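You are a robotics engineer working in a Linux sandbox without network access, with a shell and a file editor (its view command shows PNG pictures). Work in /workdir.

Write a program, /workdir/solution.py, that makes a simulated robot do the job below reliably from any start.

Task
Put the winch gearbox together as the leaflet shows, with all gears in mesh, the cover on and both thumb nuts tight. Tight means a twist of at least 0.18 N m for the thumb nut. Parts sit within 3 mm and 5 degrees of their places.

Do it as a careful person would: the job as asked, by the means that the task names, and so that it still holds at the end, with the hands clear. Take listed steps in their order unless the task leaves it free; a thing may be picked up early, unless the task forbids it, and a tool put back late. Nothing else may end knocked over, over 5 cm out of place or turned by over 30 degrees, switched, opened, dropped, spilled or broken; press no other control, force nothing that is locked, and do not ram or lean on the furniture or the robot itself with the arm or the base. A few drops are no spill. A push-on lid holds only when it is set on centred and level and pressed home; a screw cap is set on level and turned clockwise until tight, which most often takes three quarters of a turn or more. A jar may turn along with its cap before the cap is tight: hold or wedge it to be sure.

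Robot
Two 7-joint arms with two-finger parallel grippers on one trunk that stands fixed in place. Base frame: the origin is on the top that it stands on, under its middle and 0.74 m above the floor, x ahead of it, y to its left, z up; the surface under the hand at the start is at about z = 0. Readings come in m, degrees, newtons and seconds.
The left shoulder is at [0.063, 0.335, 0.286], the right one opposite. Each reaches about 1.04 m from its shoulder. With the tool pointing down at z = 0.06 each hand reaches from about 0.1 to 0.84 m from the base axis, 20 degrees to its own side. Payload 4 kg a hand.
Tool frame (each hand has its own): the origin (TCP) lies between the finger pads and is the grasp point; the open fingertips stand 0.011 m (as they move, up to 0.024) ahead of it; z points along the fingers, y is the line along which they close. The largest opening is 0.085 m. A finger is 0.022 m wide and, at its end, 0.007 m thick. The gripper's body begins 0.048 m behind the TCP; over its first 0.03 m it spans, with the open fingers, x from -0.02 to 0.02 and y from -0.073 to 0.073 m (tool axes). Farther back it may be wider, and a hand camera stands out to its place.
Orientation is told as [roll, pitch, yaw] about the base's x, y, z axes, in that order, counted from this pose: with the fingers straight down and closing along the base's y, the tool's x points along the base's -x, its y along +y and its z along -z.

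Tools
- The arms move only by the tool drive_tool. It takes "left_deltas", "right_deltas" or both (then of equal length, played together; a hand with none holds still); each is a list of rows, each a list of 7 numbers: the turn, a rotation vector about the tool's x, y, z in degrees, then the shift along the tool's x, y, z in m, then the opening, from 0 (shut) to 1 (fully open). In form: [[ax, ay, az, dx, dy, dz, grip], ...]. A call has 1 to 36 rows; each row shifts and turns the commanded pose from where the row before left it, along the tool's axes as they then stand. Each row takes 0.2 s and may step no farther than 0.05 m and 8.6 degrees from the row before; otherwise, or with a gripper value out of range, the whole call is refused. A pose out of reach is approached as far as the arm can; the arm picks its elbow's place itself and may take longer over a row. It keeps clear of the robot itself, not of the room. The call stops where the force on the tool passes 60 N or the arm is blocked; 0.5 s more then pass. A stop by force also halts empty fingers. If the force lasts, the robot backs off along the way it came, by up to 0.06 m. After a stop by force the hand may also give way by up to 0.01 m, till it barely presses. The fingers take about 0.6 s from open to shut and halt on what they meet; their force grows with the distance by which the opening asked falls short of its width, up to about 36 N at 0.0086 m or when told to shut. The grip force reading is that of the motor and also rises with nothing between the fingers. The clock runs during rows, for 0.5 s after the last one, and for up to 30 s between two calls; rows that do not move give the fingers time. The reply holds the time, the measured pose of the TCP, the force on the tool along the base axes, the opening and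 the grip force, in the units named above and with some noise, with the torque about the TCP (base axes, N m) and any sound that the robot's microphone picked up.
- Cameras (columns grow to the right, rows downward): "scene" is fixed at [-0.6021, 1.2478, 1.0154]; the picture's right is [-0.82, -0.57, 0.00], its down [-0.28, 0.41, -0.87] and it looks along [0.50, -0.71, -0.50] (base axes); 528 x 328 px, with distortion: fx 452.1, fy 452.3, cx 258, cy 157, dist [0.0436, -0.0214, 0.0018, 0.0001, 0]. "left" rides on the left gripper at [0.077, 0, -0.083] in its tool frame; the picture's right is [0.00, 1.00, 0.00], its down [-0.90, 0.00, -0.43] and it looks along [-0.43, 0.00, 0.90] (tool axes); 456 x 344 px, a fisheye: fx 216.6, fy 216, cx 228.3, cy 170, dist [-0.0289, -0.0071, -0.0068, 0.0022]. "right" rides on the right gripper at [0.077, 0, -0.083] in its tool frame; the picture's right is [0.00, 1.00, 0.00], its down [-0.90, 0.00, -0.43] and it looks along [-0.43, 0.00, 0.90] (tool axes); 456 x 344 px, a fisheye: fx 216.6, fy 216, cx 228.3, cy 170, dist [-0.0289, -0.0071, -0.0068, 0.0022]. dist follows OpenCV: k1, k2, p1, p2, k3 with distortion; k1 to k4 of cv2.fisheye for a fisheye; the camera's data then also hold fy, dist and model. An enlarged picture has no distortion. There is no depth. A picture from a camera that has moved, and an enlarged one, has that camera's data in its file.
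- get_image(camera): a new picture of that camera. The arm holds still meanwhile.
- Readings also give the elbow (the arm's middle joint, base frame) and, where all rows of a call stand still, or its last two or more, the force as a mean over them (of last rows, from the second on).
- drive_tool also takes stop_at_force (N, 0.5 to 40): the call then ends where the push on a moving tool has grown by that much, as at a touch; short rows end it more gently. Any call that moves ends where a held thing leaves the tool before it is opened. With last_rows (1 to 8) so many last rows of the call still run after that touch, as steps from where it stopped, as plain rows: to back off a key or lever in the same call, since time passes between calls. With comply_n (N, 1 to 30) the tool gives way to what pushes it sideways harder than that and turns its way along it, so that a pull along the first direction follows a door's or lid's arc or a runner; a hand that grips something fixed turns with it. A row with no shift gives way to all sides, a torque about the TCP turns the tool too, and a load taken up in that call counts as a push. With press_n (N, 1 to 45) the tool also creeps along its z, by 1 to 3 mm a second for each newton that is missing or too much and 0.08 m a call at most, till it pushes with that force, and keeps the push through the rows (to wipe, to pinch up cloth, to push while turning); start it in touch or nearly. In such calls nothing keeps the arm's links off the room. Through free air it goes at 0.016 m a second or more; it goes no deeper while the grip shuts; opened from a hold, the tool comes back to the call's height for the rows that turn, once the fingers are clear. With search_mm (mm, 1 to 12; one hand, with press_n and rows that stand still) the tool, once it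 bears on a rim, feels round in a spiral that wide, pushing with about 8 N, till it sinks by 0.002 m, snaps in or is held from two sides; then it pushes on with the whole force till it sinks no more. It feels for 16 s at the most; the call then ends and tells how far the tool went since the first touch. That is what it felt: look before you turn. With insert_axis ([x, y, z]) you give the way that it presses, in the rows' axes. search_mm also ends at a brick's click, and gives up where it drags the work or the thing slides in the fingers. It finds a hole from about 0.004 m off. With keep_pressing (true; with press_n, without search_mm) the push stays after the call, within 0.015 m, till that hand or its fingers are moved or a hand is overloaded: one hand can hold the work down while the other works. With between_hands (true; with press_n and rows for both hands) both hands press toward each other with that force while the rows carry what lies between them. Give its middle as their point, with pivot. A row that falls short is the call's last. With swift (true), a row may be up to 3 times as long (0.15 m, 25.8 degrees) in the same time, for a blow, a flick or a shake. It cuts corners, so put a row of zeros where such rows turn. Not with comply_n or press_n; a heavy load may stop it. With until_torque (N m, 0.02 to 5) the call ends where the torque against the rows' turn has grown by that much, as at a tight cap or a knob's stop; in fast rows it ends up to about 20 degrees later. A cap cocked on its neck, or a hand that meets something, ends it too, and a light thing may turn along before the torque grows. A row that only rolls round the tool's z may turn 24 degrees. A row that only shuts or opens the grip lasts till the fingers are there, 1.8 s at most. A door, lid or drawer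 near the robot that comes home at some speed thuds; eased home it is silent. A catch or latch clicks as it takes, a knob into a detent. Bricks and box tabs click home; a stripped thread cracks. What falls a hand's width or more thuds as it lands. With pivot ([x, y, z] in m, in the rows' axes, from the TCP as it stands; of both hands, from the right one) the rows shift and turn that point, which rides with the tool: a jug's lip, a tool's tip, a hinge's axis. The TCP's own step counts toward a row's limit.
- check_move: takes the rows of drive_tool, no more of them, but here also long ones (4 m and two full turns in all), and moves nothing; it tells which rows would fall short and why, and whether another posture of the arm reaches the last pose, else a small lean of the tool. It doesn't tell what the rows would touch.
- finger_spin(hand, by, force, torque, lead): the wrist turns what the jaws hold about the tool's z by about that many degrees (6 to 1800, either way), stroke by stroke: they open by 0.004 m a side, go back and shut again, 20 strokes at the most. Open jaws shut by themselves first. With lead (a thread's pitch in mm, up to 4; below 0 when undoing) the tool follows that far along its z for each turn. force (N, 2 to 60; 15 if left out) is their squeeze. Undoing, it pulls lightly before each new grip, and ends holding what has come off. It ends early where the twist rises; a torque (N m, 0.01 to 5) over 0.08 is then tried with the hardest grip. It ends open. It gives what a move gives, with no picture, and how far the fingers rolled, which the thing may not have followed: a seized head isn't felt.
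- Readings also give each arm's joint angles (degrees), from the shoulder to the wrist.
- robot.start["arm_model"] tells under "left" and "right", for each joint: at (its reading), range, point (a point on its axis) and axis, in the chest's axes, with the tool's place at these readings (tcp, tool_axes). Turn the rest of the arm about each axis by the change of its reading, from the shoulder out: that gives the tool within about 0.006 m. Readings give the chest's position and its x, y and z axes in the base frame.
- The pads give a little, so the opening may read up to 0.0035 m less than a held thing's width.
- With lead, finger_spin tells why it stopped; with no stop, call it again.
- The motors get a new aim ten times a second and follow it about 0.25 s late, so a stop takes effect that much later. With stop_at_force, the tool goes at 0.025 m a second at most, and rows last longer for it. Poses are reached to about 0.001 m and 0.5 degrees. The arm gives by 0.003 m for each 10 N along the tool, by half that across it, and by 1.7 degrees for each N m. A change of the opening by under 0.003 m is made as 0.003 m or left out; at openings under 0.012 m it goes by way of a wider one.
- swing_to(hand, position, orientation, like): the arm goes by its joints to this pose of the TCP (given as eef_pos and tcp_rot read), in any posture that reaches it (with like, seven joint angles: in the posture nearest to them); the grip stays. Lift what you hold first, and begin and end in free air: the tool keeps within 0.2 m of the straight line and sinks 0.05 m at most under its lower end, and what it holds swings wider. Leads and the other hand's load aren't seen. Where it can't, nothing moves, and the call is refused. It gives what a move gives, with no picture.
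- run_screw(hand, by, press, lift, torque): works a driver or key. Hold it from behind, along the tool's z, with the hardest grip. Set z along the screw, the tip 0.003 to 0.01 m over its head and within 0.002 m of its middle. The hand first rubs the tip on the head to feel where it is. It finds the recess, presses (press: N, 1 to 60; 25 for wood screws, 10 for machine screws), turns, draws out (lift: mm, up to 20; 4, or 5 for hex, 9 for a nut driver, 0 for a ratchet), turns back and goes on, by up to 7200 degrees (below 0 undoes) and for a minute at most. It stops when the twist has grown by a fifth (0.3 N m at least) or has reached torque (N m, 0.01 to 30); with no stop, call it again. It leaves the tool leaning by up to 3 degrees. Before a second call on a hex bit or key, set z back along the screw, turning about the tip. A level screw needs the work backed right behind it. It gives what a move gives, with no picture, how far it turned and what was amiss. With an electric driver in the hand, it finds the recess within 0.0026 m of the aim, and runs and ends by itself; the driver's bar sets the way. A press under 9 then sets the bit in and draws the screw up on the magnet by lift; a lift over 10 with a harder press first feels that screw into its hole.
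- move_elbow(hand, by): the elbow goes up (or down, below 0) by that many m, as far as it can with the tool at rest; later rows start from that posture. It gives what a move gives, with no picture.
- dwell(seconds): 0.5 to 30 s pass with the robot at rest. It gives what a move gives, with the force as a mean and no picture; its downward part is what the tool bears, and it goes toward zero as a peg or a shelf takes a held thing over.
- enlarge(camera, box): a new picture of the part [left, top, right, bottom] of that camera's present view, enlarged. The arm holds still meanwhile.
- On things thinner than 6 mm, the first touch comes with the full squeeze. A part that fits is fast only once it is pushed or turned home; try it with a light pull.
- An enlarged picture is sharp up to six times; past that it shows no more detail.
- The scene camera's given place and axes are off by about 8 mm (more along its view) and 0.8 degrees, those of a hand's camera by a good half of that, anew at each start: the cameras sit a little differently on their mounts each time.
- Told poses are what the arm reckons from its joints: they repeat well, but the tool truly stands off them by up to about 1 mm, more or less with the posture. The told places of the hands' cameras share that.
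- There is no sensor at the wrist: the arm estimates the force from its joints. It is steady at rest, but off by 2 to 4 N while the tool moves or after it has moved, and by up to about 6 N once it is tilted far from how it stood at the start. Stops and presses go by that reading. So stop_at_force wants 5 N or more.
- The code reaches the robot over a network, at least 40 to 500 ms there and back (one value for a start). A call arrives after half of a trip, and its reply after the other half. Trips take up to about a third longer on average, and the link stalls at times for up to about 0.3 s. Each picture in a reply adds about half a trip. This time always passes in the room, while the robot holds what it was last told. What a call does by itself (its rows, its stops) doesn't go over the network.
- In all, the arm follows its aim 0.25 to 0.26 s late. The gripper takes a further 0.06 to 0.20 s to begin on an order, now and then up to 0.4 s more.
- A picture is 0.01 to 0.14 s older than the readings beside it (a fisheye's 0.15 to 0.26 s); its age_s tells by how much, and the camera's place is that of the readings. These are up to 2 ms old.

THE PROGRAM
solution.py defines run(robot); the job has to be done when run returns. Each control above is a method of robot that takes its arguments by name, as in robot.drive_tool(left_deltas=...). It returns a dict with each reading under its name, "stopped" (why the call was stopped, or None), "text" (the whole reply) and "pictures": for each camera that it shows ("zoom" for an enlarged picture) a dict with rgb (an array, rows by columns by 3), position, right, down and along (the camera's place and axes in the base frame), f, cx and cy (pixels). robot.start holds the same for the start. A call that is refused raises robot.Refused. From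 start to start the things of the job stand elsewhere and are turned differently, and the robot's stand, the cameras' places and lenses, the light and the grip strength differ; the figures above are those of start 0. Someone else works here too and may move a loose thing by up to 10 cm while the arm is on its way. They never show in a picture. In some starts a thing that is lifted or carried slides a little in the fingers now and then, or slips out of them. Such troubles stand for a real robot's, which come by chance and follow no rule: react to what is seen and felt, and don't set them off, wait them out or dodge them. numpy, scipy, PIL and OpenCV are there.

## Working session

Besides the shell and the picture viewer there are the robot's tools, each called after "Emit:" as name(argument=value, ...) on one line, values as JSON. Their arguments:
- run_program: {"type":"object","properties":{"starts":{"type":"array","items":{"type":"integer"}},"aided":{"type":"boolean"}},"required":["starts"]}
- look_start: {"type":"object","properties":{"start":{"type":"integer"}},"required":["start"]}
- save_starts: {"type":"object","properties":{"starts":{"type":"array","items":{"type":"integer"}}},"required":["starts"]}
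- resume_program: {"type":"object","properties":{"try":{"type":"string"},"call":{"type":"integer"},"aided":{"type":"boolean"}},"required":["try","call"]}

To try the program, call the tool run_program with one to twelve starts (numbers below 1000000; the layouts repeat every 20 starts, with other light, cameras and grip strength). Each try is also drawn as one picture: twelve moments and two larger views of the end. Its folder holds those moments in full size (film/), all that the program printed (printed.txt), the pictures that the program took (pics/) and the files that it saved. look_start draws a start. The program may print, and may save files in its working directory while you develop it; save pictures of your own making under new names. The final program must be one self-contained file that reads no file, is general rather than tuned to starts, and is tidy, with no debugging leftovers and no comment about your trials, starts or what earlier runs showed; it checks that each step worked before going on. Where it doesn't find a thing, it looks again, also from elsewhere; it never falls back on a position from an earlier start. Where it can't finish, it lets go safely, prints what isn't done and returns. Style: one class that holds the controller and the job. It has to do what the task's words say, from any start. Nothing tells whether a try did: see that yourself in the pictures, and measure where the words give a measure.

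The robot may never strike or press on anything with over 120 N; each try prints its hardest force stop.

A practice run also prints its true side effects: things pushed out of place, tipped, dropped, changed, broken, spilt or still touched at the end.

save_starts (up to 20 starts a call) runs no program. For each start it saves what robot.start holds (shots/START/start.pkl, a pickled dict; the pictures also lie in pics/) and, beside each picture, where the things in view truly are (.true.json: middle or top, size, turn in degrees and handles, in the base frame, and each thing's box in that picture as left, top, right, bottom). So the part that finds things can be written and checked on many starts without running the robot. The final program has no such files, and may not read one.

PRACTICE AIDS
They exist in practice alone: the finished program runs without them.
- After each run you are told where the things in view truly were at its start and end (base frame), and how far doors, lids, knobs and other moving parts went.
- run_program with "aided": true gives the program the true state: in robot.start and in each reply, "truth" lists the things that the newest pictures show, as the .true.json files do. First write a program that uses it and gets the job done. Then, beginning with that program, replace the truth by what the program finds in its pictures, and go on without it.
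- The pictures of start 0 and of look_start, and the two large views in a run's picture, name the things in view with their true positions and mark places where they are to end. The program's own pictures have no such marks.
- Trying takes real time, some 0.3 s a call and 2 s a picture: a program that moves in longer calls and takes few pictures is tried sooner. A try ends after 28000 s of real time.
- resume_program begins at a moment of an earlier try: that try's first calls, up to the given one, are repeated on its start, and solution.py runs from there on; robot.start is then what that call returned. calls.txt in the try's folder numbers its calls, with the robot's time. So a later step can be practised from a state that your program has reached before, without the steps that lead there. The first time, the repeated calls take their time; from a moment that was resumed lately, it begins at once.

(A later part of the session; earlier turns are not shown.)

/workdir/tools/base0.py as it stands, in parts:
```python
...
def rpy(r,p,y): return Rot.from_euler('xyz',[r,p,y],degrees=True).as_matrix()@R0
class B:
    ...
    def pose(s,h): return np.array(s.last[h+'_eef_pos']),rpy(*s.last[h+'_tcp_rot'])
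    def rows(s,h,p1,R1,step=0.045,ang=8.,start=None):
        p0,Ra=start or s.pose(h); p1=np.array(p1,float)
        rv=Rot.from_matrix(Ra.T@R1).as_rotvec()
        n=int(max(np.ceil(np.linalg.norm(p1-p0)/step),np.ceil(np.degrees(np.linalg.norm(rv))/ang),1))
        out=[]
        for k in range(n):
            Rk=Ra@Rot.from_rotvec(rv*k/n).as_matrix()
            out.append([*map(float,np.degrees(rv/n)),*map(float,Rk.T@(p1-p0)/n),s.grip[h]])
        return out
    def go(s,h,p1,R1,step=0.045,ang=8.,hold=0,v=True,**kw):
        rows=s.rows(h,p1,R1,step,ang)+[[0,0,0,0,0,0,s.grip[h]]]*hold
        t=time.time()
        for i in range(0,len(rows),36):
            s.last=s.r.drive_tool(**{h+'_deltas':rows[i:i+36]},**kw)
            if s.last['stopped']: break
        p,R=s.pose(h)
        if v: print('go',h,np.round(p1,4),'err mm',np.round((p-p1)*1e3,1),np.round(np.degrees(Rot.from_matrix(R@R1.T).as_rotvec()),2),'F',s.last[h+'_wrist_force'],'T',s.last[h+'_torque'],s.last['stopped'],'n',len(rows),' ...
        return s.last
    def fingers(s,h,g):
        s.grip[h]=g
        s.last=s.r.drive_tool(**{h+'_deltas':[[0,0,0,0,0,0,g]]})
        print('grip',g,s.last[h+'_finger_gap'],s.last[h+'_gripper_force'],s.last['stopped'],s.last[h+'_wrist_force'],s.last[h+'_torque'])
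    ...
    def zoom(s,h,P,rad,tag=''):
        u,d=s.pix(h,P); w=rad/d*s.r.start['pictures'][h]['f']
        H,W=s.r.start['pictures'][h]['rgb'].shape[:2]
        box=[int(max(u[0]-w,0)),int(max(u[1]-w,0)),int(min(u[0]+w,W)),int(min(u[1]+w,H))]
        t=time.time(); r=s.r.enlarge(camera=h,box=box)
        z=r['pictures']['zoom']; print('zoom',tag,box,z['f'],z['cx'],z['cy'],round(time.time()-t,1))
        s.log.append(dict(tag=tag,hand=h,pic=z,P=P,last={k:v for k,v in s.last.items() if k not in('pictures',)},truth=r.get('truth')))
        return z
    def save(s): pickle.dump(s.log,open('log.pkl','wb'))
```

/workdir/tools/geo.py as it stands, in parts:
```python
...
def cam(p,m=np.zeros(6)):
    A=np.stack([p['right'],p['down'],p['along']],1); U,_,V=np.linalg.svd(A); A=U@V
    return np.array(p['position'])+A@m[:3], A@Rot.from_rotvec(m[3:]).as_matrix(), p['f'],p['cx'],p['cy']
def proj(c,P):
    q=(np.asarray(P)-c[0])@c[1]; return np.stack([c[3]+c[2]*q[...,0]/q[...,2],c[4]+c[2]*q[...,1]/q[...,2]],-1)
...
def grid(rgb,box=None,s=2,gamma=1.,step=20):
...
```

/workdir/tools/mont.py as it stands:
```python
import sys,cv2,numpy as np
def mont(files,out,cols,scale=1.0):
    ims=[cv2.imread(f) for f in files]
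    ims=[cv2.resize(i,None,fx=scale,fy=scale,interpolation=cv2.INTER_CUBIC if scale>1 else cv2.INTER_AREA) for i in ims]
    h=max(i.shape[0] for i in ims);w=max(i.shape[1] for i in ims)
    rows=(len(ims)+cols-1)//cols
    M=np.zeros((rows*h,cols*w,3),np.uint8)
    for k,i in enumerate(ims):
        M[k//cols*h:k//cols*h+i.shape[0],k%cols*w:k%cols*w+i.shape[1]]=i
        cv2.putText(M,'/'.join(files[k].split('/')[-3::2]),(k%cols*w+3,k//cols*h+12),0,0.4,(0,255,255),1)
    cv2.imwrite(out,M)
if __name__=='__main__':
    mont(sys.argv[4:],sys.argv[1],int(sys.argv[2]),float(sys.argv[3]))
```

View /workdir/tmp/a.png

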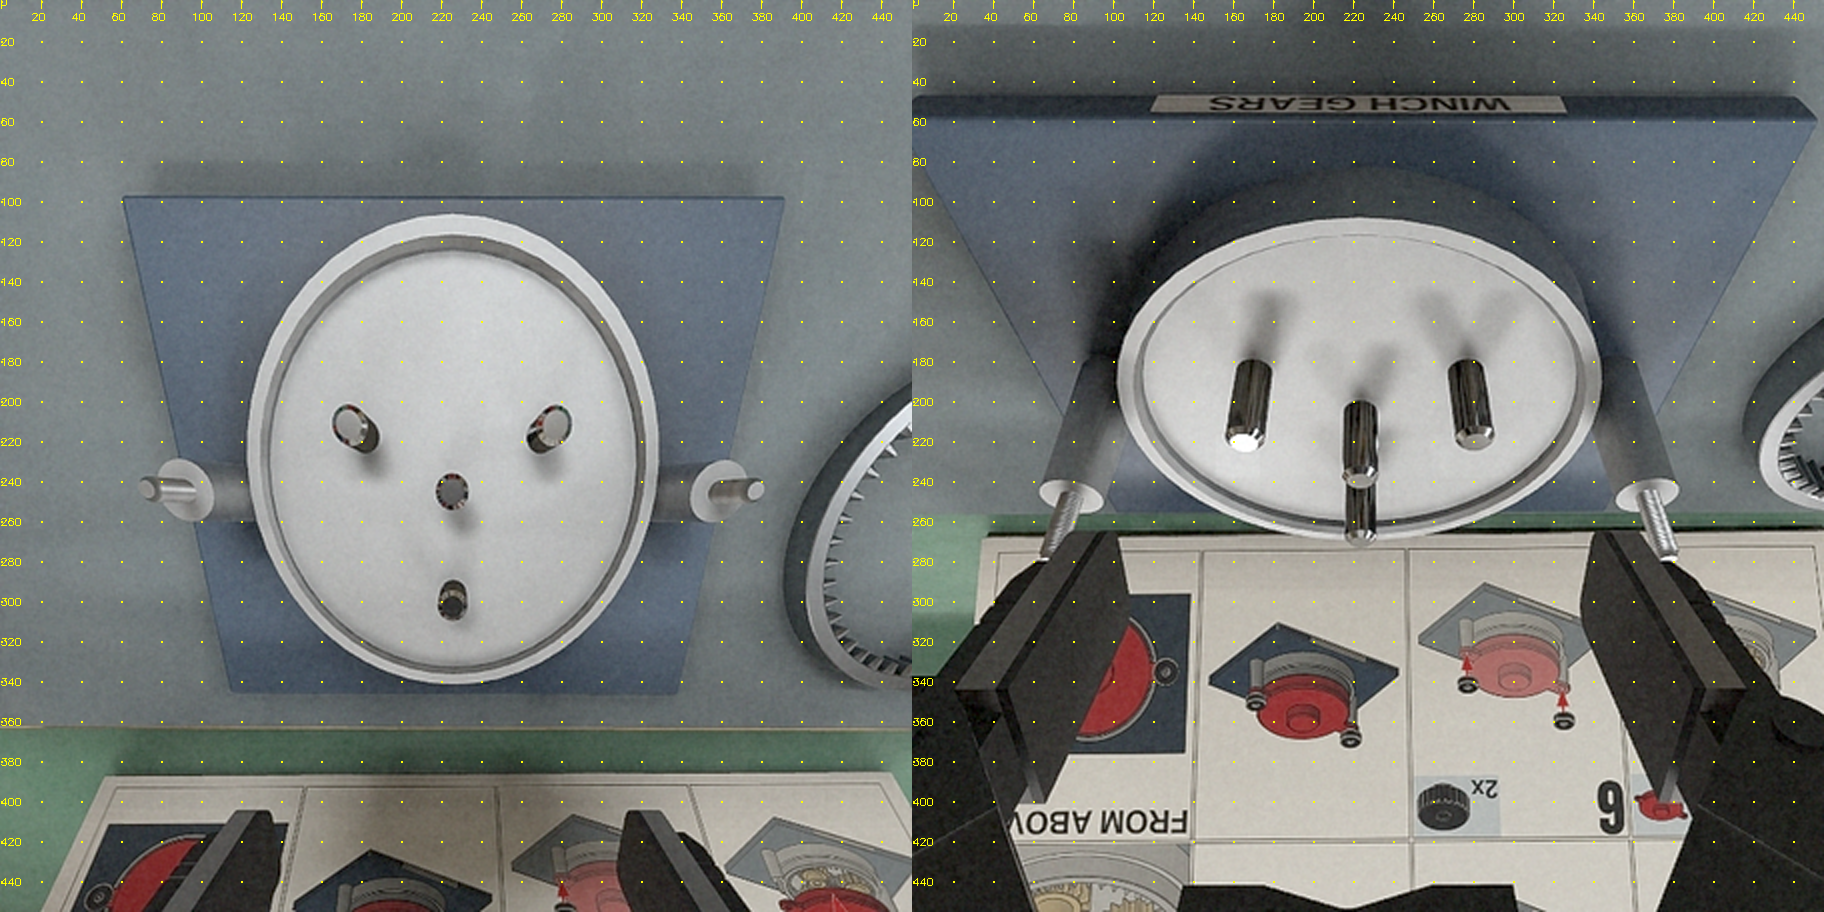

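```bash
cd /workdir; python3 - <<'E'
import sys; sys.path.insert(0,'tools')
from geo import *
L=pickle.load(open('runs/003_start1/log.pkl','rb'))
a,b=L[6]['pic'],L[8]['pic']
pts={'c0':((225,245),(224,238)),'p1':((173,211),(165,219.5)),'p2':((277,211),(280.5,218.5)),'p3':((225.5,301.5),(224.5,267)),
's1':((73,243.5),(68,277)),'s2':((377.5,244),(378,277)),'post1':((92,243.5),(79,246)),'post2':((358,244),(367,246)),'k1':((391,98.5),(451.5,58.5)),
'rimn':((225.5,106),(223,107.5)),'rimf':((225.5,341),(224,269)),'rimi':((225.5,116),(223,116.5)),'floorf':((225.5,332),(224,258.5)),'p1b':((180.5,216),(171,184)),'p2b':((270,216),(276,184))}
known={'k1':[0.262,0.0,None],'c0':[0.342,-0.1,None],'s1':[0.342,None,0.089],'s2':[0.342,None,0.089]}
def res(x):
    m=x[:6]; P=x[7:].reshape(-1,3); r=list(m[:3]/0.004*.3)+list(m[3:]/0.009*.3)
    for (k,(u,v)),p in zip(pts.items(),P):
        r+=list(proj(cam(a,m),p)-u)+list(proj(cam(b,m),p)-v)
        if k in known: r+=[(p[i]-known[k][i])*2000 for i in range(3) if known[k][i] is not None]
    for p,u in (([0.262,-0.2],(61,98)),([0.262,0.0],(391,98.5)),([0.422,-0.2],(115,345)),([0.422,0],(338,346))):
        r+=list(proj(cam(a,m),p+[x[6]])-u)
    r+=list(proj(cam(b,m),[0.262,0,0.012])-(441.5,47))+list(proj(cam(b,m),[0.262,0,x[6]])-(451.5,58.5))
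    return r
x=least_squares(res,np.r_[np.zeros(6),0.022,np.tile([0.342,-0.1,0.06],len(pts))]);print(x.cost);x=x.x
print(x[:3]*1e3,np.degrees(x[3:6]),x[6])
for k,p in zip(pts,x[7:].reshape(-1,3)): print(k,np.round((p-[0.342,-0.1,0])*1e3,1))
cv2.imwrite('tmp/a.png',np.vstack([np.hstack([grid(L[19]['pic']['rgb'],(60,80,420,456),gamma=.7),grid(L[20]['pic']['rgb'],(60,40,440,416),gamma=.7)]),np.hstack([grid(L[16]['pic']['rgb'],(60,40,420,416),gamma=.6),grid(L[18]['pic']['rgb'],(30,0,410,376),gamma=.5)])]))
E
```

```text
6.786318130941295
[2.50374503 4.4430341  0.11268725] [-0.2068142   0.3269773  -0.18906268] 0.024586925146086104
c0 [-0.2  0.  64.8]
p1 [-17.4 -29.6  65.4]
p2 [-17.6  29.2  64.9]
p3 [33.2  0.3 63.9]
s1 [ -0.2 -77.6  88.8]
s2 [-0.4 77.8 88.9]
post1 [ -0.7 -77.3  70.4]
post2 [-1.  77.  70.4]
k1 [-80.   99.7  24.8]
rimn [-68.4  -0.1  45.4]
rimf [67.5 -0.2 46. ]
rimi [-64.3  -0.1  45.7]
floorf [61.9 -0.2 40.2]
p1b [-17.7 -29.5  40.7]
p2b [-17.9  29.1  40.6]
```

View /workdir/tmp/a.png

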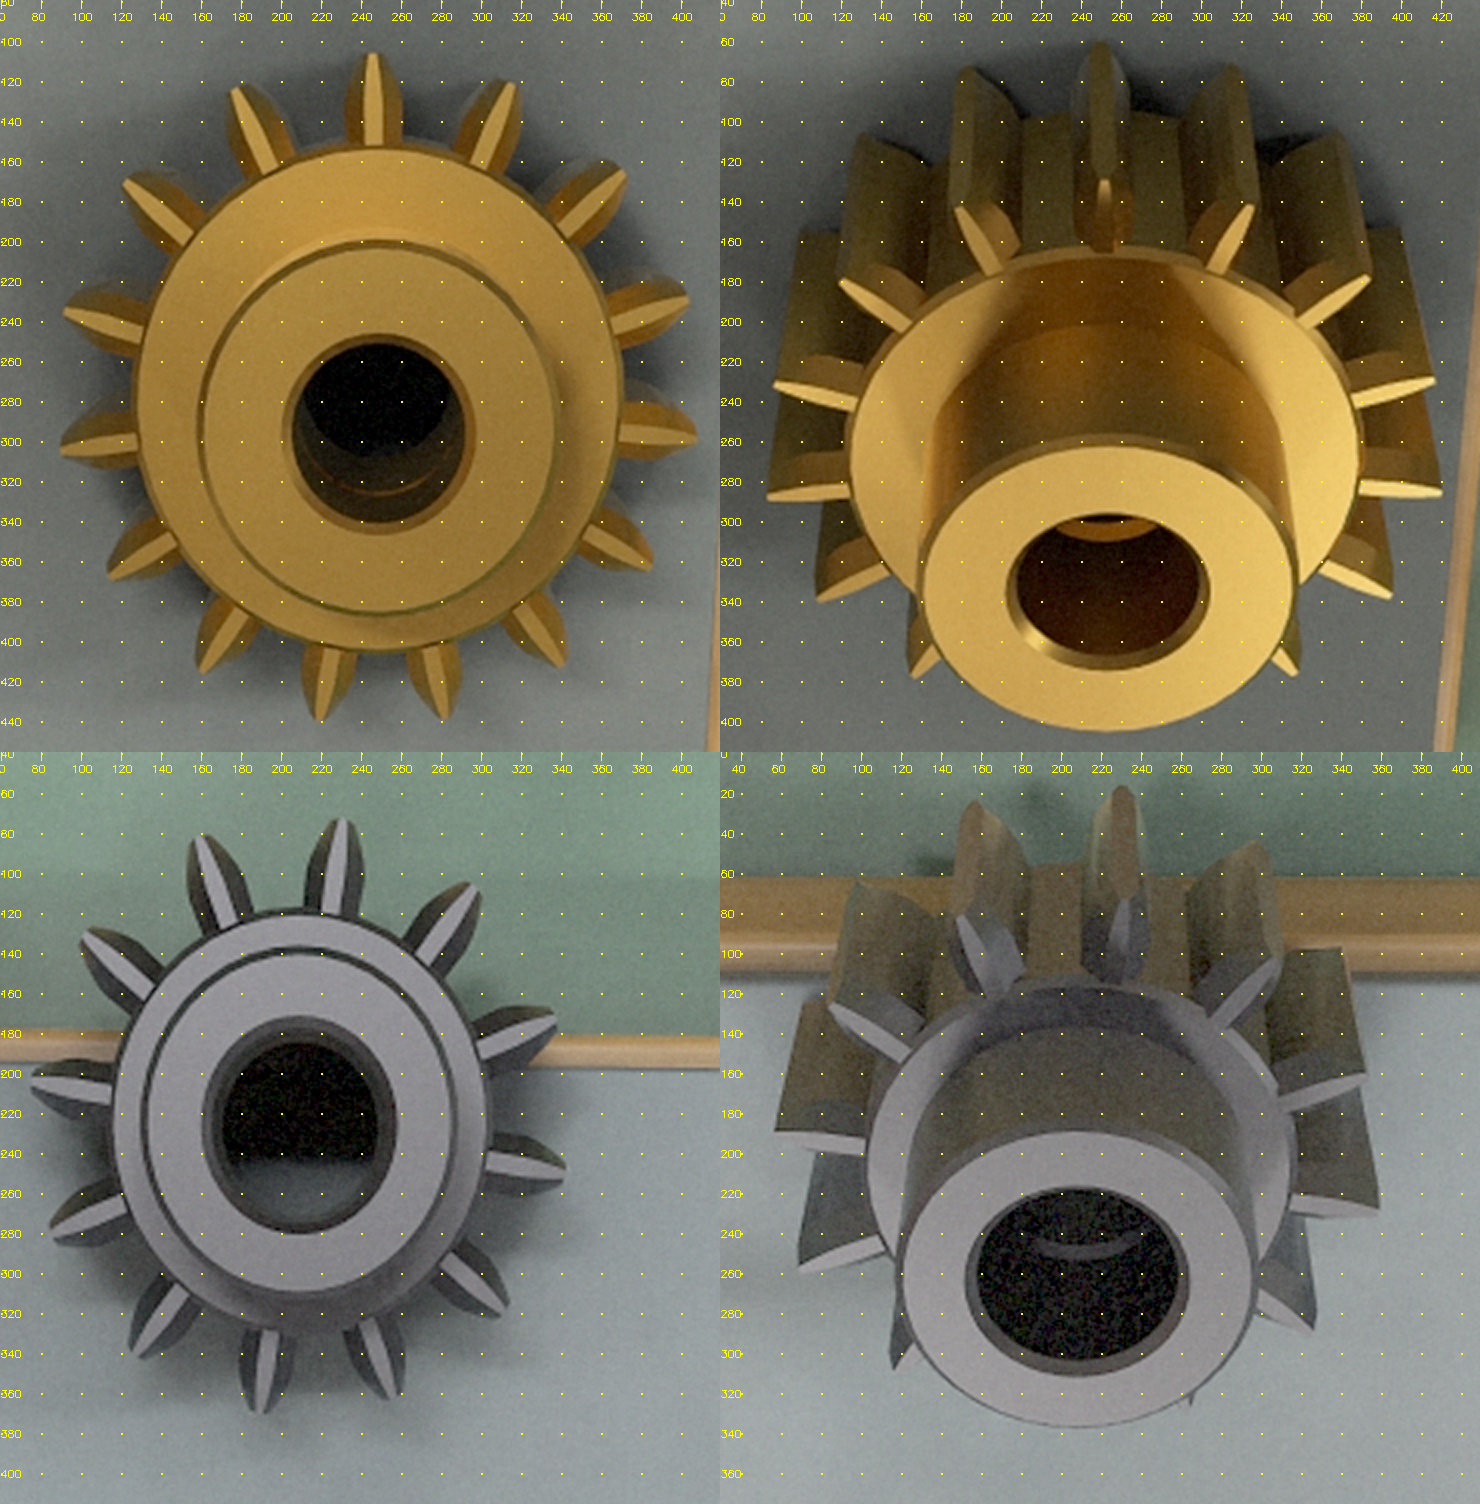

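```bash
cd /workdir; python3 - <<'E'
s=open('tools/base0.py').read()
s=s.replace("p0,Ra=start or s.pose(h)","p0,Ra=start or s.cmd[h]")
s=s.replace("        p,R=s.pose(h)\n        if v:","        p,R=s.pose(h)\n        s.cmd[h]=(np.array(p1,float),R1)\n        if s.last['stopped'] or np.linalg.norm(p-p1)>0.002: s.cmd[h]=(p,R)\n        if v:")
s=s.replace(",list(s.last['pictures']),round(time.time()-t,1))",",s.last[h+'_finger_gap'],np.round(s.last[h+'_joint angles']).astype(int),s.extra())")
s=s.replace("; print('zoom',tag,box,z['f'],z['cx'],z['cy'],round(time.time()-t,1))","")
s+='''    def extra(s):
        return [l for l in s.last['text'].split('\\n') if not l.startswith(('left_','right_','clock','chest','left joints','right joints'))]
    def truth(s,name):
        print('   TRUTH',[(t['centre'],t['yaw'],t['tilt']) for t in s.last.get('truth',[]) if t['name']==name])
    def see(s,h,P,rad,tag,name=None):
        s.zoom(h,P,rad,tag)
        if name: print('   TRUTH',tag,[(t['centre'],t['yaw'],t['tilt']) for t in s.log[-1]['truth'] if t['name']==name])
'''
open('tools/base0.py','w').write(s)
E
cat tools/base0.py > solution.py; cat >> solution.py <<'E'
def run(robot):
    b=B(robot)
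    try: job(b,robot)
    finally: b.save()
def job(b,robot):
    V=lambda *a: np.array(a,float)
    C=V(0.342,-0.1,0); RL=rpy(0,0,90); RR=rpy(0,0,-90)
    b.go('right',[0.36,-0.30,0.22],RR)
    b.go('left',[0.36,0.05,0.22],RL)
    b.go('left',[0.20,-0.05,0.16],rpy(0,0,0)@Rot.from_euler('y',0).as_matrix()) if 0 else None
    b.go('left',[0.36,-0.02,0.25],rpy(-40,0,0)@Rot.from_euler('z',-90,degrees=True).as_matrix()) if 0 else None
    h='left'
    r=robot.enlarge(camera='scene',box=[0,0,328,200]); r=robot.enlarge(camera='scene',box=[200,0,528,200])
    P=V(0.357-0.0555,0.1,0)
    b.grip[h]=0.35
    b.go(h,P+[0,0,0.10],RL); b.see(h,[0.357,0.1,0.028],0.07,'ring')
    b.go(h,P+[0,0,0.0435],RL,step=0.02,hold=2)
    b.fingers(h,0)
    b.go(h,P+[0,0,0.11],RL,step=0.02,hold=3); b.see(h,V(0.357,0.1,0.09),0.07,'ringheld','ring gear')
    T=C+[-0.0555,0,0]
    b.go(h,T+[0,0,0.13],RL,step=0.03,hold=2)
    b.go(h,T+[0,0,0.085],RL,step=0.03,hold=2); b.see(h,C+[0,0,0.06],0.09,'ringover','ring gear')
    b.go(h,T+[0,0,0.068],RL,step=0.003,stop_at_force=8); b.see(h,C+[0,0,0.06],0.09,'ringin','ring gear')
    b.fingers(h,0.22)
    b.go(h,T+[0,0,0.13],RL,step=0.02,hold=2); b.see(h,C+[0,0,0.06],0.09,'ringdone','ring gear')
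    for P,a in ((V(0.393,0.243,0),0),(V(0.251,0.25,0),240),(V(0.30,0.25,0),120))[:2]:
        b.grip[h]=0.45
        b.go(h,P+[0,0,0.13],RL)
        b.go(h,P+[0,0,0.085],RL,hold=2); b.see(h,P+[0,0,0.03],0.03,'planet')
        b.go(h,P+[0,0,0.0535],RL,step=0.02,hold=2); b.see(h,P+[0,0,0.03],0.03,'planetpre')
        b.fingers(h,0)
        b.go(h,P+[0,0,0.13],RL,step=0.02,hold=3); b.see(h,P+[0,0,0.105],0.03,'planetheld','planet gear')
        T=C+0.03375*V(np.cos(np.radians(a)),np.sin(np.radians(a)),0)
        b.go(h,T+[0,0,0.14],RL,step=0.03)
        b.go(h,T+[0,0,0.115],RL,step=0.03,hold=2); b.see(h,T+[0,0,0.09],0.03,'planetover','planet gear'); b.see(h,C+[0,0,0.06],0.09,'case')
        b.go(h,T+[0,0,0.08],RL,step=0.003,stop_at_force=8); b.see(h,T+[0,0,0.06],0.04,'planetin','planet gear')
        b.fingers(h,0.33)
        b.go(h,T+[0,0,0.13],RL,step=0.02,hold=2); b.see(h,C+[0,0,0.06],0.09,'planetdone','planet gear')
E
```

```text
(no output)
```

Emit:
run_program(starts=[1], aided=true)

```text
start 1: the program ran to its end; ended at 75 s after 52 calls; force stops 1, the hardest at 60 N; side effects: none; picture: runs/006_start1/film.png
truly, at the start (base frame, m): ring gear middle [0.357, 0.1, 0.02], turned -76.0 degrees; sun gear middle [0.183, -0.007, 0.026], turned 172.0 degrees; planet gear middle [0.393, 0.243, 0.026], turned -179.0 degrees; planet gear middle [0.251, 0.25, 0.026], turned -31.0 degrees; planet gear middle [0.201, 0.176, 0.026], turned 95.0 degrees; gear cover middle [0.365, -0.41, 0.029], turned -175.0 degrees; thumb nut middle [0.163, -0.15, 0.008], turned -63.0 degrees; thumb nut middle [0.181, -0.223, 0.02], turned 168.0 degrees; winch leaflet middle [0.572, -0.077, 0.133], turned -89.0 degrees; winch gear case middle [0.342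, -0.1, 0.051], turned -90.0 degrees; winch board middle [0.312, -0.1, 0.006], turned -90.0 degrees; ignition coil box middle [0.302, 0.375, 0.028], turned -84.0 degrees; disc sander plug middle [0.8, 0.042, 0.2], turned 180.0 degrees; brake cylinder middle [0.202, 0.37, 0.023], turned -102.0 degrees; disc sander cord middle [0.847, 0.074, 0.148]
truly, at the end (base frame, m): ring gear middle [0.336, 0.094, 0.02], turned -75.0 degrees; sun gear middle [0.183, -0.007, 0.026], turned 172.0 degrees; planet gear middle [0.376, -0.1, 0.054], turned -179.0 degrees; planet gear middle [0.251, 0.25, 0.026], turned -31.0 degrees; planet gear middle [0.201, 0.176, 0.026], turned 95.0 degrees; gear cover middle [0.365, -0.41, 0.029], turned -175.0 degrees; thumb nut middle [0.163, -0.15, 0.008], turned -63.0 degrees; thumb nut middle [0.181, -0.223, 0.02], turned 168.0 degrees; winch gear case middle [0.342, -0.1, 0.051], turned -90.0 degrees; winch board middle [0.312, -0.1, 0.006], turned -90.0 degrees; winch leaflet middle [0.572, -0.077, 0.133], turned -89.0 degrees; red tape gun middle [0.315, -0.575, 0.029], turned 0.0 degrees
.9] [0.1 0.  0.3] F [-2.5, 0.8, -1.5] T [-0.09, -0.35, 0.02] None n 3 t 56.1 0.0384 [-31  40 -78 145  62  46  -8] ['stops so far: 1, the hardest at 60 N']
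go left [0.251  0.25   0.0535] err mm [ 1.4 -1.3 25.6] [0.4 0.4 0.2] F [-2.6, 0.5, -2.5] T [-0.16, -0.21, -0.07] None n 4 t 57.7 0.0384 [-30  51 -86 145  67  57 -17] ['left hand out of reach, approached as far as the arm can: row 1 (row 1: joint 4 at its end (1 is at the shoulder); short by 0.009 m and 0.0 degrees)', 'stops so far: 1, the hardest at 60 N']
grip 0 0.0 24.6 None [-2.4, 0.5, -2.5] [-0.18, -0.19, -0.05]
go left [0.251 0.25  0.13 ] err mm [-0.3  0.1 -0.1] [-0.   0.1  0.2] F [-2.0, 1.4, -1.7] T [-0.33, -0.29, -0.28] None n 6 t 61.4 0.0 [-39  46 -99 141  54  62  -6] ['stops so far: 1, the hardest at 60 N']
   TRUTH planetheld [([0.376, -0.1, 0.054], -179.0, 0), ([0.251, 0.25, 0.026], -31.0, 0), ([0.201, 0.176, 0.026], 95.0, 0)]
go left [ 0.3251 -0.1292  0.14  ] err mm [-0.7 -0.6  0.3] [0.1 0.1 0.1] F [-1.7, 1.8, -2.4] T [-0.43, -0.04, -0.06] None n 13 t 65.2 0.0 [ 28  59 -70  81  55  78 -10] ['stops so far: 1, the hardest at 60 N']
go left [ 0.3251 -0.1292  0.115 ] err mm [ 0.2 -0.5  1.2] [-0.2 -0.   0.1] F [-1.7, 0.1, -1.8] T [-0.06, -0.29, -0.16] None n 3 t 66.5 0.0 [ 28  60 -69  83  57  75 -11] ['stops so far: 1, the hardest at 60 N']
   TRUTH planetover [([0.376, -0.1, 0.054], -179.0, 0), ([0.251, 0.25, 0.026], -31.0, 0), ([0.201, 0.176, 0.026], 95.0, 0)]
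go left [ 0.3251 -0.1292  0.08  ] err mm [ 0.1 -0.8  8.9] [-0.1 -0.   0.1] F [-4.1, 1.1, -0.7] T [-0.18, -0.57, -0.03] stopped in row 12 (left hand): the force on the tool changed by as much as was asked; the commanded pose now lies on the row's line, as far along as the tool got n 12 t 70.6 0.0 [ 28  62 -67  85  59  73 -12] ['stops so far: 1, the hardest at 60 N', "stopped in row 12 (left hand): the force on the tool changed by as much as was asked; the commanded pose now lies on the row's line, as far along as the tool got"]
   TRUTH planetin [([0.376, -0.1, 0.054], -179.0, 0), ([0.251, 0.25, 0.026], -31.0, 0), ([0.201, 0.176, 0.026], 95.0, 0)]
grip 0.33 0.028 0.1 None [-2.2, 0.4, -1.6] [-0.02, -0.4, -0.08]
go left [ 0.3251 -0.1292  0.13  ] err mm [ 0.1  0.6 -0.3] [-0.2 -0.   0.1] F [-2.6, 0.4, -3.9] T [-0.03, -0.28, -0.36] None n 5 t 74.1 0.028 [ 27  59 -69  83  56  76 -10] ['stops so far: 1, the hardest at 60 N']
   TRUTH planetdone [([0.376, -0.1, 0.054], -179.0, 0), ([0.251, 0.25, 0.026], -31.0, 0), ([0.201, 0.176, 0.026], 95.0, 0)]
```

```bash
cd /workdir; cut -c1-260 runs/006_start1/printed.txt | head -40; F=(runs/006_start1/pics/*zoom.png); python3 tools/mont.py tmp/a.png 4 0.9 ${F[@]:0:14}
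```

```text
go right [ 0.36 -0.3   0.22] err mm [-0.3 -0.5 -0.1] [ 0.2 -0.1  0.2] F [0.4, -1.5, 0.7] T [0.24, -0.05, 0.14] None n 12 t 3.1 0.0852 [  4   6  -1 118   0  56  85] []
go left [0.36 0.05 0.22] err mm [ 0.  -0.3 -0.1] [0.2 0.1 0. ] F [-0.6, 1.7, -4.2] T [-0.13, 0.12, -0.14] None n 12 t 6.3 0.0852 [ 16  24 -38  99  16  63  31] []
go left [0.3015 0.1    0.1   ] err mm [-0.4  0.  -0.2] [ 0.1 -0.1 -0.1] F [-0.7, -0.3, -0.7] T [0.03, -0.04, -0.02] None n 4 t 8.6 0.0296 [ 19  27 -32 124  25  36  21] []
go left [0.3015 0.1    0.0435] err mm [-1.6  0.5  7.2] [ 0.2  0.5 -0.2] F [-4.4, 4.5, 19.3] T [0.08, 0.43, 0.0] None n 5 t 10.8 0.0308 [ 24  33 -26 126  31  27  16] []
grip 0 0.0 0.1 stopped in row 1 (left hand): the force on the tool passed its limit at 60 N (the readings are from after the stop); the commanded pose is now the measured one [-0.9, 1.9, -1.7] [-0.18, -0.14, -0.13]
go left [0.3015 0.1    0.11  ] err mm [-6.5 -0.7  1.4] [-0.2  0.9 -0.6] F [-3.0, 2.2, -2.1] T [-0.47, -0.35, -0.17] None n 6 t 14.2 0.0 [ 17  26 -35 123  22  38  23] ['stops so far: 1, the hardest at 60 N']
   TRUTH ringheld [([0.336, 0.094, 0.02], -75.0, 0)]
go left [ 0.2865 -0.1     0.13  ] err mm [ 0.4 -0.1 -0.5] [ 0.3  0.2 -0.1] F [-2.6, -0.2, -1.2] T [0.01, -0.31, -0.1] None n 9 t 17.2 0.0 [ 43  39 -31  92  23  56   8] ['stops so far: 1, the hardest at 60 N']
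go left [ 0.2865 -0.1     0.085 ] err mm [ 0.3  0.1 -0.5] [ 0.3  0.2 -0.1] F [-1.3, 3.0, -0.8] T [-0.41, -0.15, -0.03] None n 4 t 18.7 0.0 [ 44  43 -29  95  26  50   6] ['stops so far: 1, the hardest at 60 N']
   TRUTH ringover [([0.336, 0.094, 0.02], -75.0, 0)]
go left [ 0.2865 -0.1     0.068 ] err mm [ 1.   0.2 -0.5] [ 0.3  0.1 -0.1] F [-2.6, -0.5, -2.6] T [-0.08, -0.32, -0.13] None n 6 t 21.1 0.0 [ 44  44 -28  96  27  47   6] ['stops so far: 1, the hardest at 60 N']
   TRUTH ringin [([0.336, 0.094, 0.02], -75.0, 0)]
grip 0.22 0.0192 0.0 None [-0.4, 3.0, 0.5] [-0.42, -0.19, -0.25]
go left [ 0.2865 -0.1     0.13  ] err mm [ 0.6  0.5 -0.4] [-0.  -0.1  0. ] F [-1.0, -0.8, -2.7] T [0.06, -0.11, -0.18] None n 6 t 25.0 0.0188 [ 43  39 -31  93  23  55   8] ['stops so far: 1, the hardest at 60 N']
   TRUTH ringdone [([0.336, 0.094, 0.02], -75.0, 0)]
go left [0.393 0.243 0.13 ] err mm [ 0.4 -0.1  0.4] [-0.  -0.1  0. ] F [-3.4, -0.4, -2.0] T [-0.04, -0.44, -0.05] None n 8 t 28.5 0.038 [-13  24 -36 119  21  42  54] ['stops so far: 1, the hardest at 60 N']
go left [0.393 0.243 0.085] err mm [ 0.3  0.3 -0.1] [0. 0. 0.] F [-1.0, 0.7, -0.8] T [-0.09, 0.0, -0.06] None n 3 t 30.7 0.038 [ -8  30 -30 122  27  34  49] ['stops so far: 1, the hardest at 60 N']
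go left [0.393  0.243  0.0535] err mm [0.2 0.6 0.3] [0. 0. 0.] F [-2.4, -0.3, -2.3] T [-0.11, -0.17, 0.09] None n 4 t 32.6 0.038 [ -5  34 -26 124  31  28  45] ['stops so far: 1, the hardest at 60 N']
grip 0 0.022 34.7 None [-2.6, -1.2, -1.5] [0.01, -0.01, -0.01]
go left [0.393 0.243 0.13 ] err mm [-0.4  1.1 -0.3] [ 0.   0.  -0.1] F [-2.2, -0.1, -3.2] T [-0.08, -0.22, -0.22] None n 7 t 36.6 0.022 [-13  24 -36 120  21  42  54] ['stops so far: 1, the hardest at 60 N']
   TRUTH planetheld [([0.393, 0.243, 0.102], -179.0, 0), ([0.251, 0.25, 0.026], -31.0, 0), ([0.201, 0.176, 0.026], 95.0, 0)]
go left [ 0.3758 -0.1     0.14  ] err mm [ 1.1  0.5 -1.3] [ 0.2 -0.  -0.1] F [-2.6, 0.7, -3.3] T [-0.28, -0.24, -0.07] None n 12 t 40.1 0.022 [ 37  43 -30  81  23  62  19] ['stops so far: 1, the hardest at 60 N']
go left [ 0.3758 -0.1     0.115 ] err mm [ 0.9  0.2 -0.6] [-0.  -0.1 -0.1] F [-2.3, 0.6, -3.8] T [-0.29, -0.23, -0.12] None n 3 t 41.5 0.022 [ 37  45 -30  83  24  58  18] ['stops so far: 1, the hardest at 60 N']
   TRUTH planetover [([0.377, -0.1, 0.086], -179.0, 0), ([0.251, 0.25, 0.026], -31.0, 0), ([0.201, 0.176, 0.026], 95.0, 0)]
go left [ 0.3758 -0.1     0.08  ] err mm [0.  1.  8.4] [ 0.   0.  -0.1] F [-3.8, 0.8, -4.6] T [-0.05, -0.35, -0.2] stopped in row 11 (left hand): the force on the tool changed by as much as was asked; the commanded pose now lies on the row's line, as far along
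   TRUTH planetin [([0.376, -0.1, 0.06], -179.0, 1), ([0.251, 0.25, 0.026], -31.0, 0), ([0.201, 0.176, 0.026], 95.0, 0)]
grip 0.33 0.0284 0.0 None [-3.7, 1.8, -2.7] [-0.21, -0.49, -0.12]
go left [ 0.3758 -0.1     0.13  ] err mm [ 1.2 -0.5  0.4] [ 0.   0.  -0.1] F [-2.4, 1.2, -3.6] T [-0.29, -0.24, -0.16] None n 5 t 49.2 0.0284 [ 36  44 -31  82  24  61  18] ['stops so far: 1, the hardest at 60 N']
   TRUTH planetdone [([0.376, -0.1, 0.054], -179.0, 0), ([0.251, 0.25, 0.026], -31.0, 0), ([0.201, 0.176, 0.026], 95.0, 0)]
go left [0.251 0.25  0.13 ] err mm [-1.2 -0.1  0.5] [-0.1 -0.   0.3] F [-0.3, 1.0, -0.7] T [-0.16, -0.05, -0.21] None n 9 t 52.2 0.0384 [-14   8 -39 142   9  33  57] ['stops so far: 1, the hardest at 60 N']
go left [0.251 0.25  0.085] err mm [ 0.4 -0.6  0.9] [0.1 0.  0.3] F [-2.5, 0.8, -1.5] T [-0.09, -0.35, 0.02] None n 3 t 56.1 0.0384 [-31  40 -78 145  62  46  -8] ['stops so far: 1, the hardest at 60 N']
go left [0.251  0.25   0.0535] err mm [ 1.4 -1.3 25.6] [0.4 0.4 0.2] F [-2.6, 0.5, -2.5] T [-0.16, -0.21, -0.07] None n 4 t 57.7 0.0384 [-30  51 -86 145  67  57 -17] ['left hand out of reach, approached as far as the arm can: row 1 (row 1: joint 4 at its end (
grip 0 0.0 24.6 None [-2.4, 0.5, -2.5] [-0.18, -0.19, -0.05]
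go left [0.251 0.25  0.13 ] err mm [-0.3  0.1 -0.1] [-0.   0.1  0.2] F [-2.0, 1.4, -1.7] T [-0.33, -0.29, -0.28] None n 6 t 61.4 0.0 [-39  46 -99 141  54  62  -6] ['stops so far: 1, the hardest at 60 N']
   TRUTH planetheld [([0.376, -0.1, 0.054], -179.0, 0), ([0.251, 0.25, 0.026], -31.0, 0), ([0.201, 0.176, 0.026], 95.0, 0)]
go left [ 0.3251 -0.1292  0.14  ] err mm [-0.7 -0.6  0.3] [0.1 0.1 0.1] F [-1.7, 1.8, -2.4] T [-0.43, -0.04, -0.06] None n 13 t 65.2 0.0 [ 28  59 -70  81  55  78 -10] ['stops so far: 1, the hardest at 60 N']
go left [ 0.3251 -0.1292  0.115 ] err mm [ 0.2 -0.5  1.2] [-0.2 -0.   0.1] F [-1.7, 0.1, -1.8] T [-0.06, -0.29, -0.16] None n 3 t 66.5 0.0 [ 28  60 -69  83  57  75 -11] ['stops so far: 1, the hardest at 60 N']
   TRUTH planetover [([0.376, -0.1, 0.054], -179.0, 0), ([0.251, 0.25, 0.026], -31.0, 0), ([0.201, 0.176, 0.026], 95.0, 0)]
go left [ 0.3251 -0.1292  0.08  ] err mm [ 0.1 -0.8  8.9] [-0.1 -0.   0.1] F [-4.1, 1.1, -0.7] T [-0.18, -0.57, -0.03] stopped in row 12 (left hand): the force on the tool changed by as much as was asked; the commanded pose now lies on the row's line, as far a
   TRUTH planetin [([0.376, -0.1, 0.054], -179.0, 0), ([0.251, 0.25, 0.026], -31.0, 0), ([0.201, 0.176, 0.026], 95.0, 0)]
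```

View /workdir/tmp/a.png

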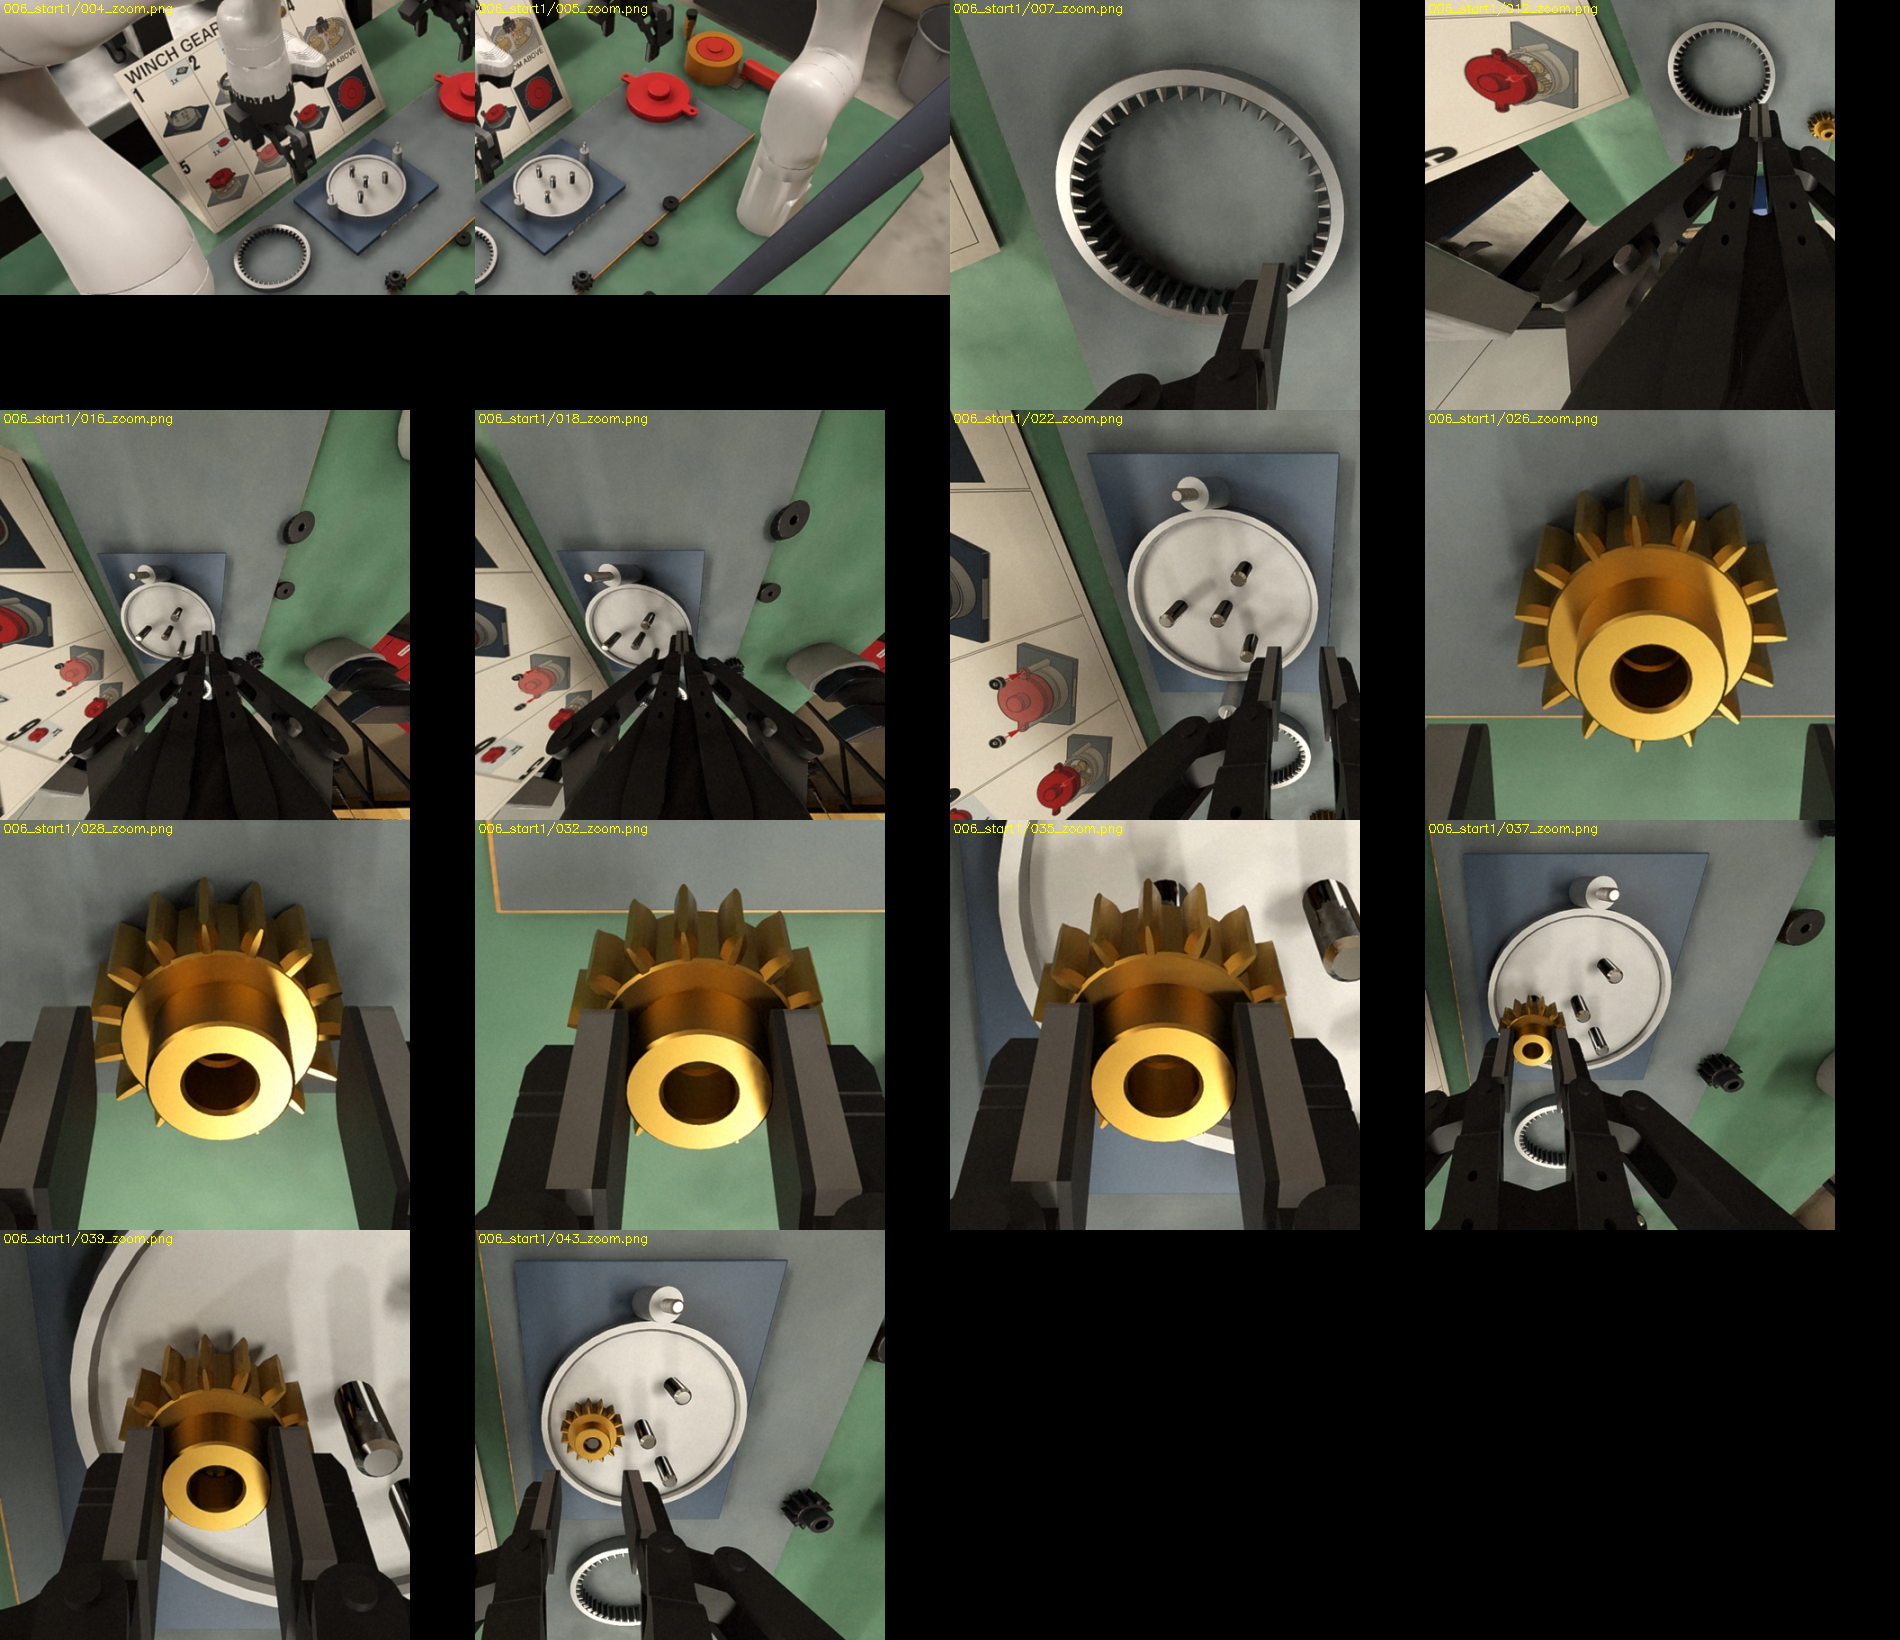

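```bash
cd /workdir; ls runs/006_start1/film; head -14 runs/006_start1/calls.txt; python3 - <<'E'
import pickle
L=pickle.load(open('runs/006_start1/log.pkl','rb'))
for l in L[:3]: print(l['tag'],l['last']['clock'],[(t['centre'],t['yaw']) for t in l['truth'] if t['name']=='ring gear'],[(t['centre'],t['yaw']) for t in l['last'].get('truth',[]) if t['name']=='ring gear'])
E
F=(runs/006_start1/film/*.png); python3 tools/mont.py tmp/a.png 2 1.3 ${F[@]:0:4}
```

```text
00_0s.png
01_6s.png
02_12s.png
03_25s.png
04_31s.png
05_37s.png
06_42s.png
07_47s.png
08_56s.png
09_67s.png
10_72s.png
11_75s.png
1 3.1 s drive_tool
2 6.3 s drive_tool
3 6.5 s enlarge
4 6.9 s enlarge
5 8.6 s drive_tool
6 8.9 s enlarge
7 10.8 s drive_tool
8 12.2 s drive_tool
9 14.2 s drive_tool
10 14.5 s enlarge
11 17.2 s drive_tool
12 18.7 s drive_tool
13 19.0 s enlarge
14 21.1 s drive_tool
ring 8.6 [([0.357, 0.1, 0.02], -76.0)] [([0.357, 0.1, 0.02], -76.0)]
ringheld 14.2 [([0.336, 0.094, 0.02], -75.0)] [([0.336, 0.094, 0.02], -75.0)]
ringover 18.7 [([0.336, 0.094, 0.02], -75.0)] [([0.336, 0.094, 0.02], -75.0)]
```

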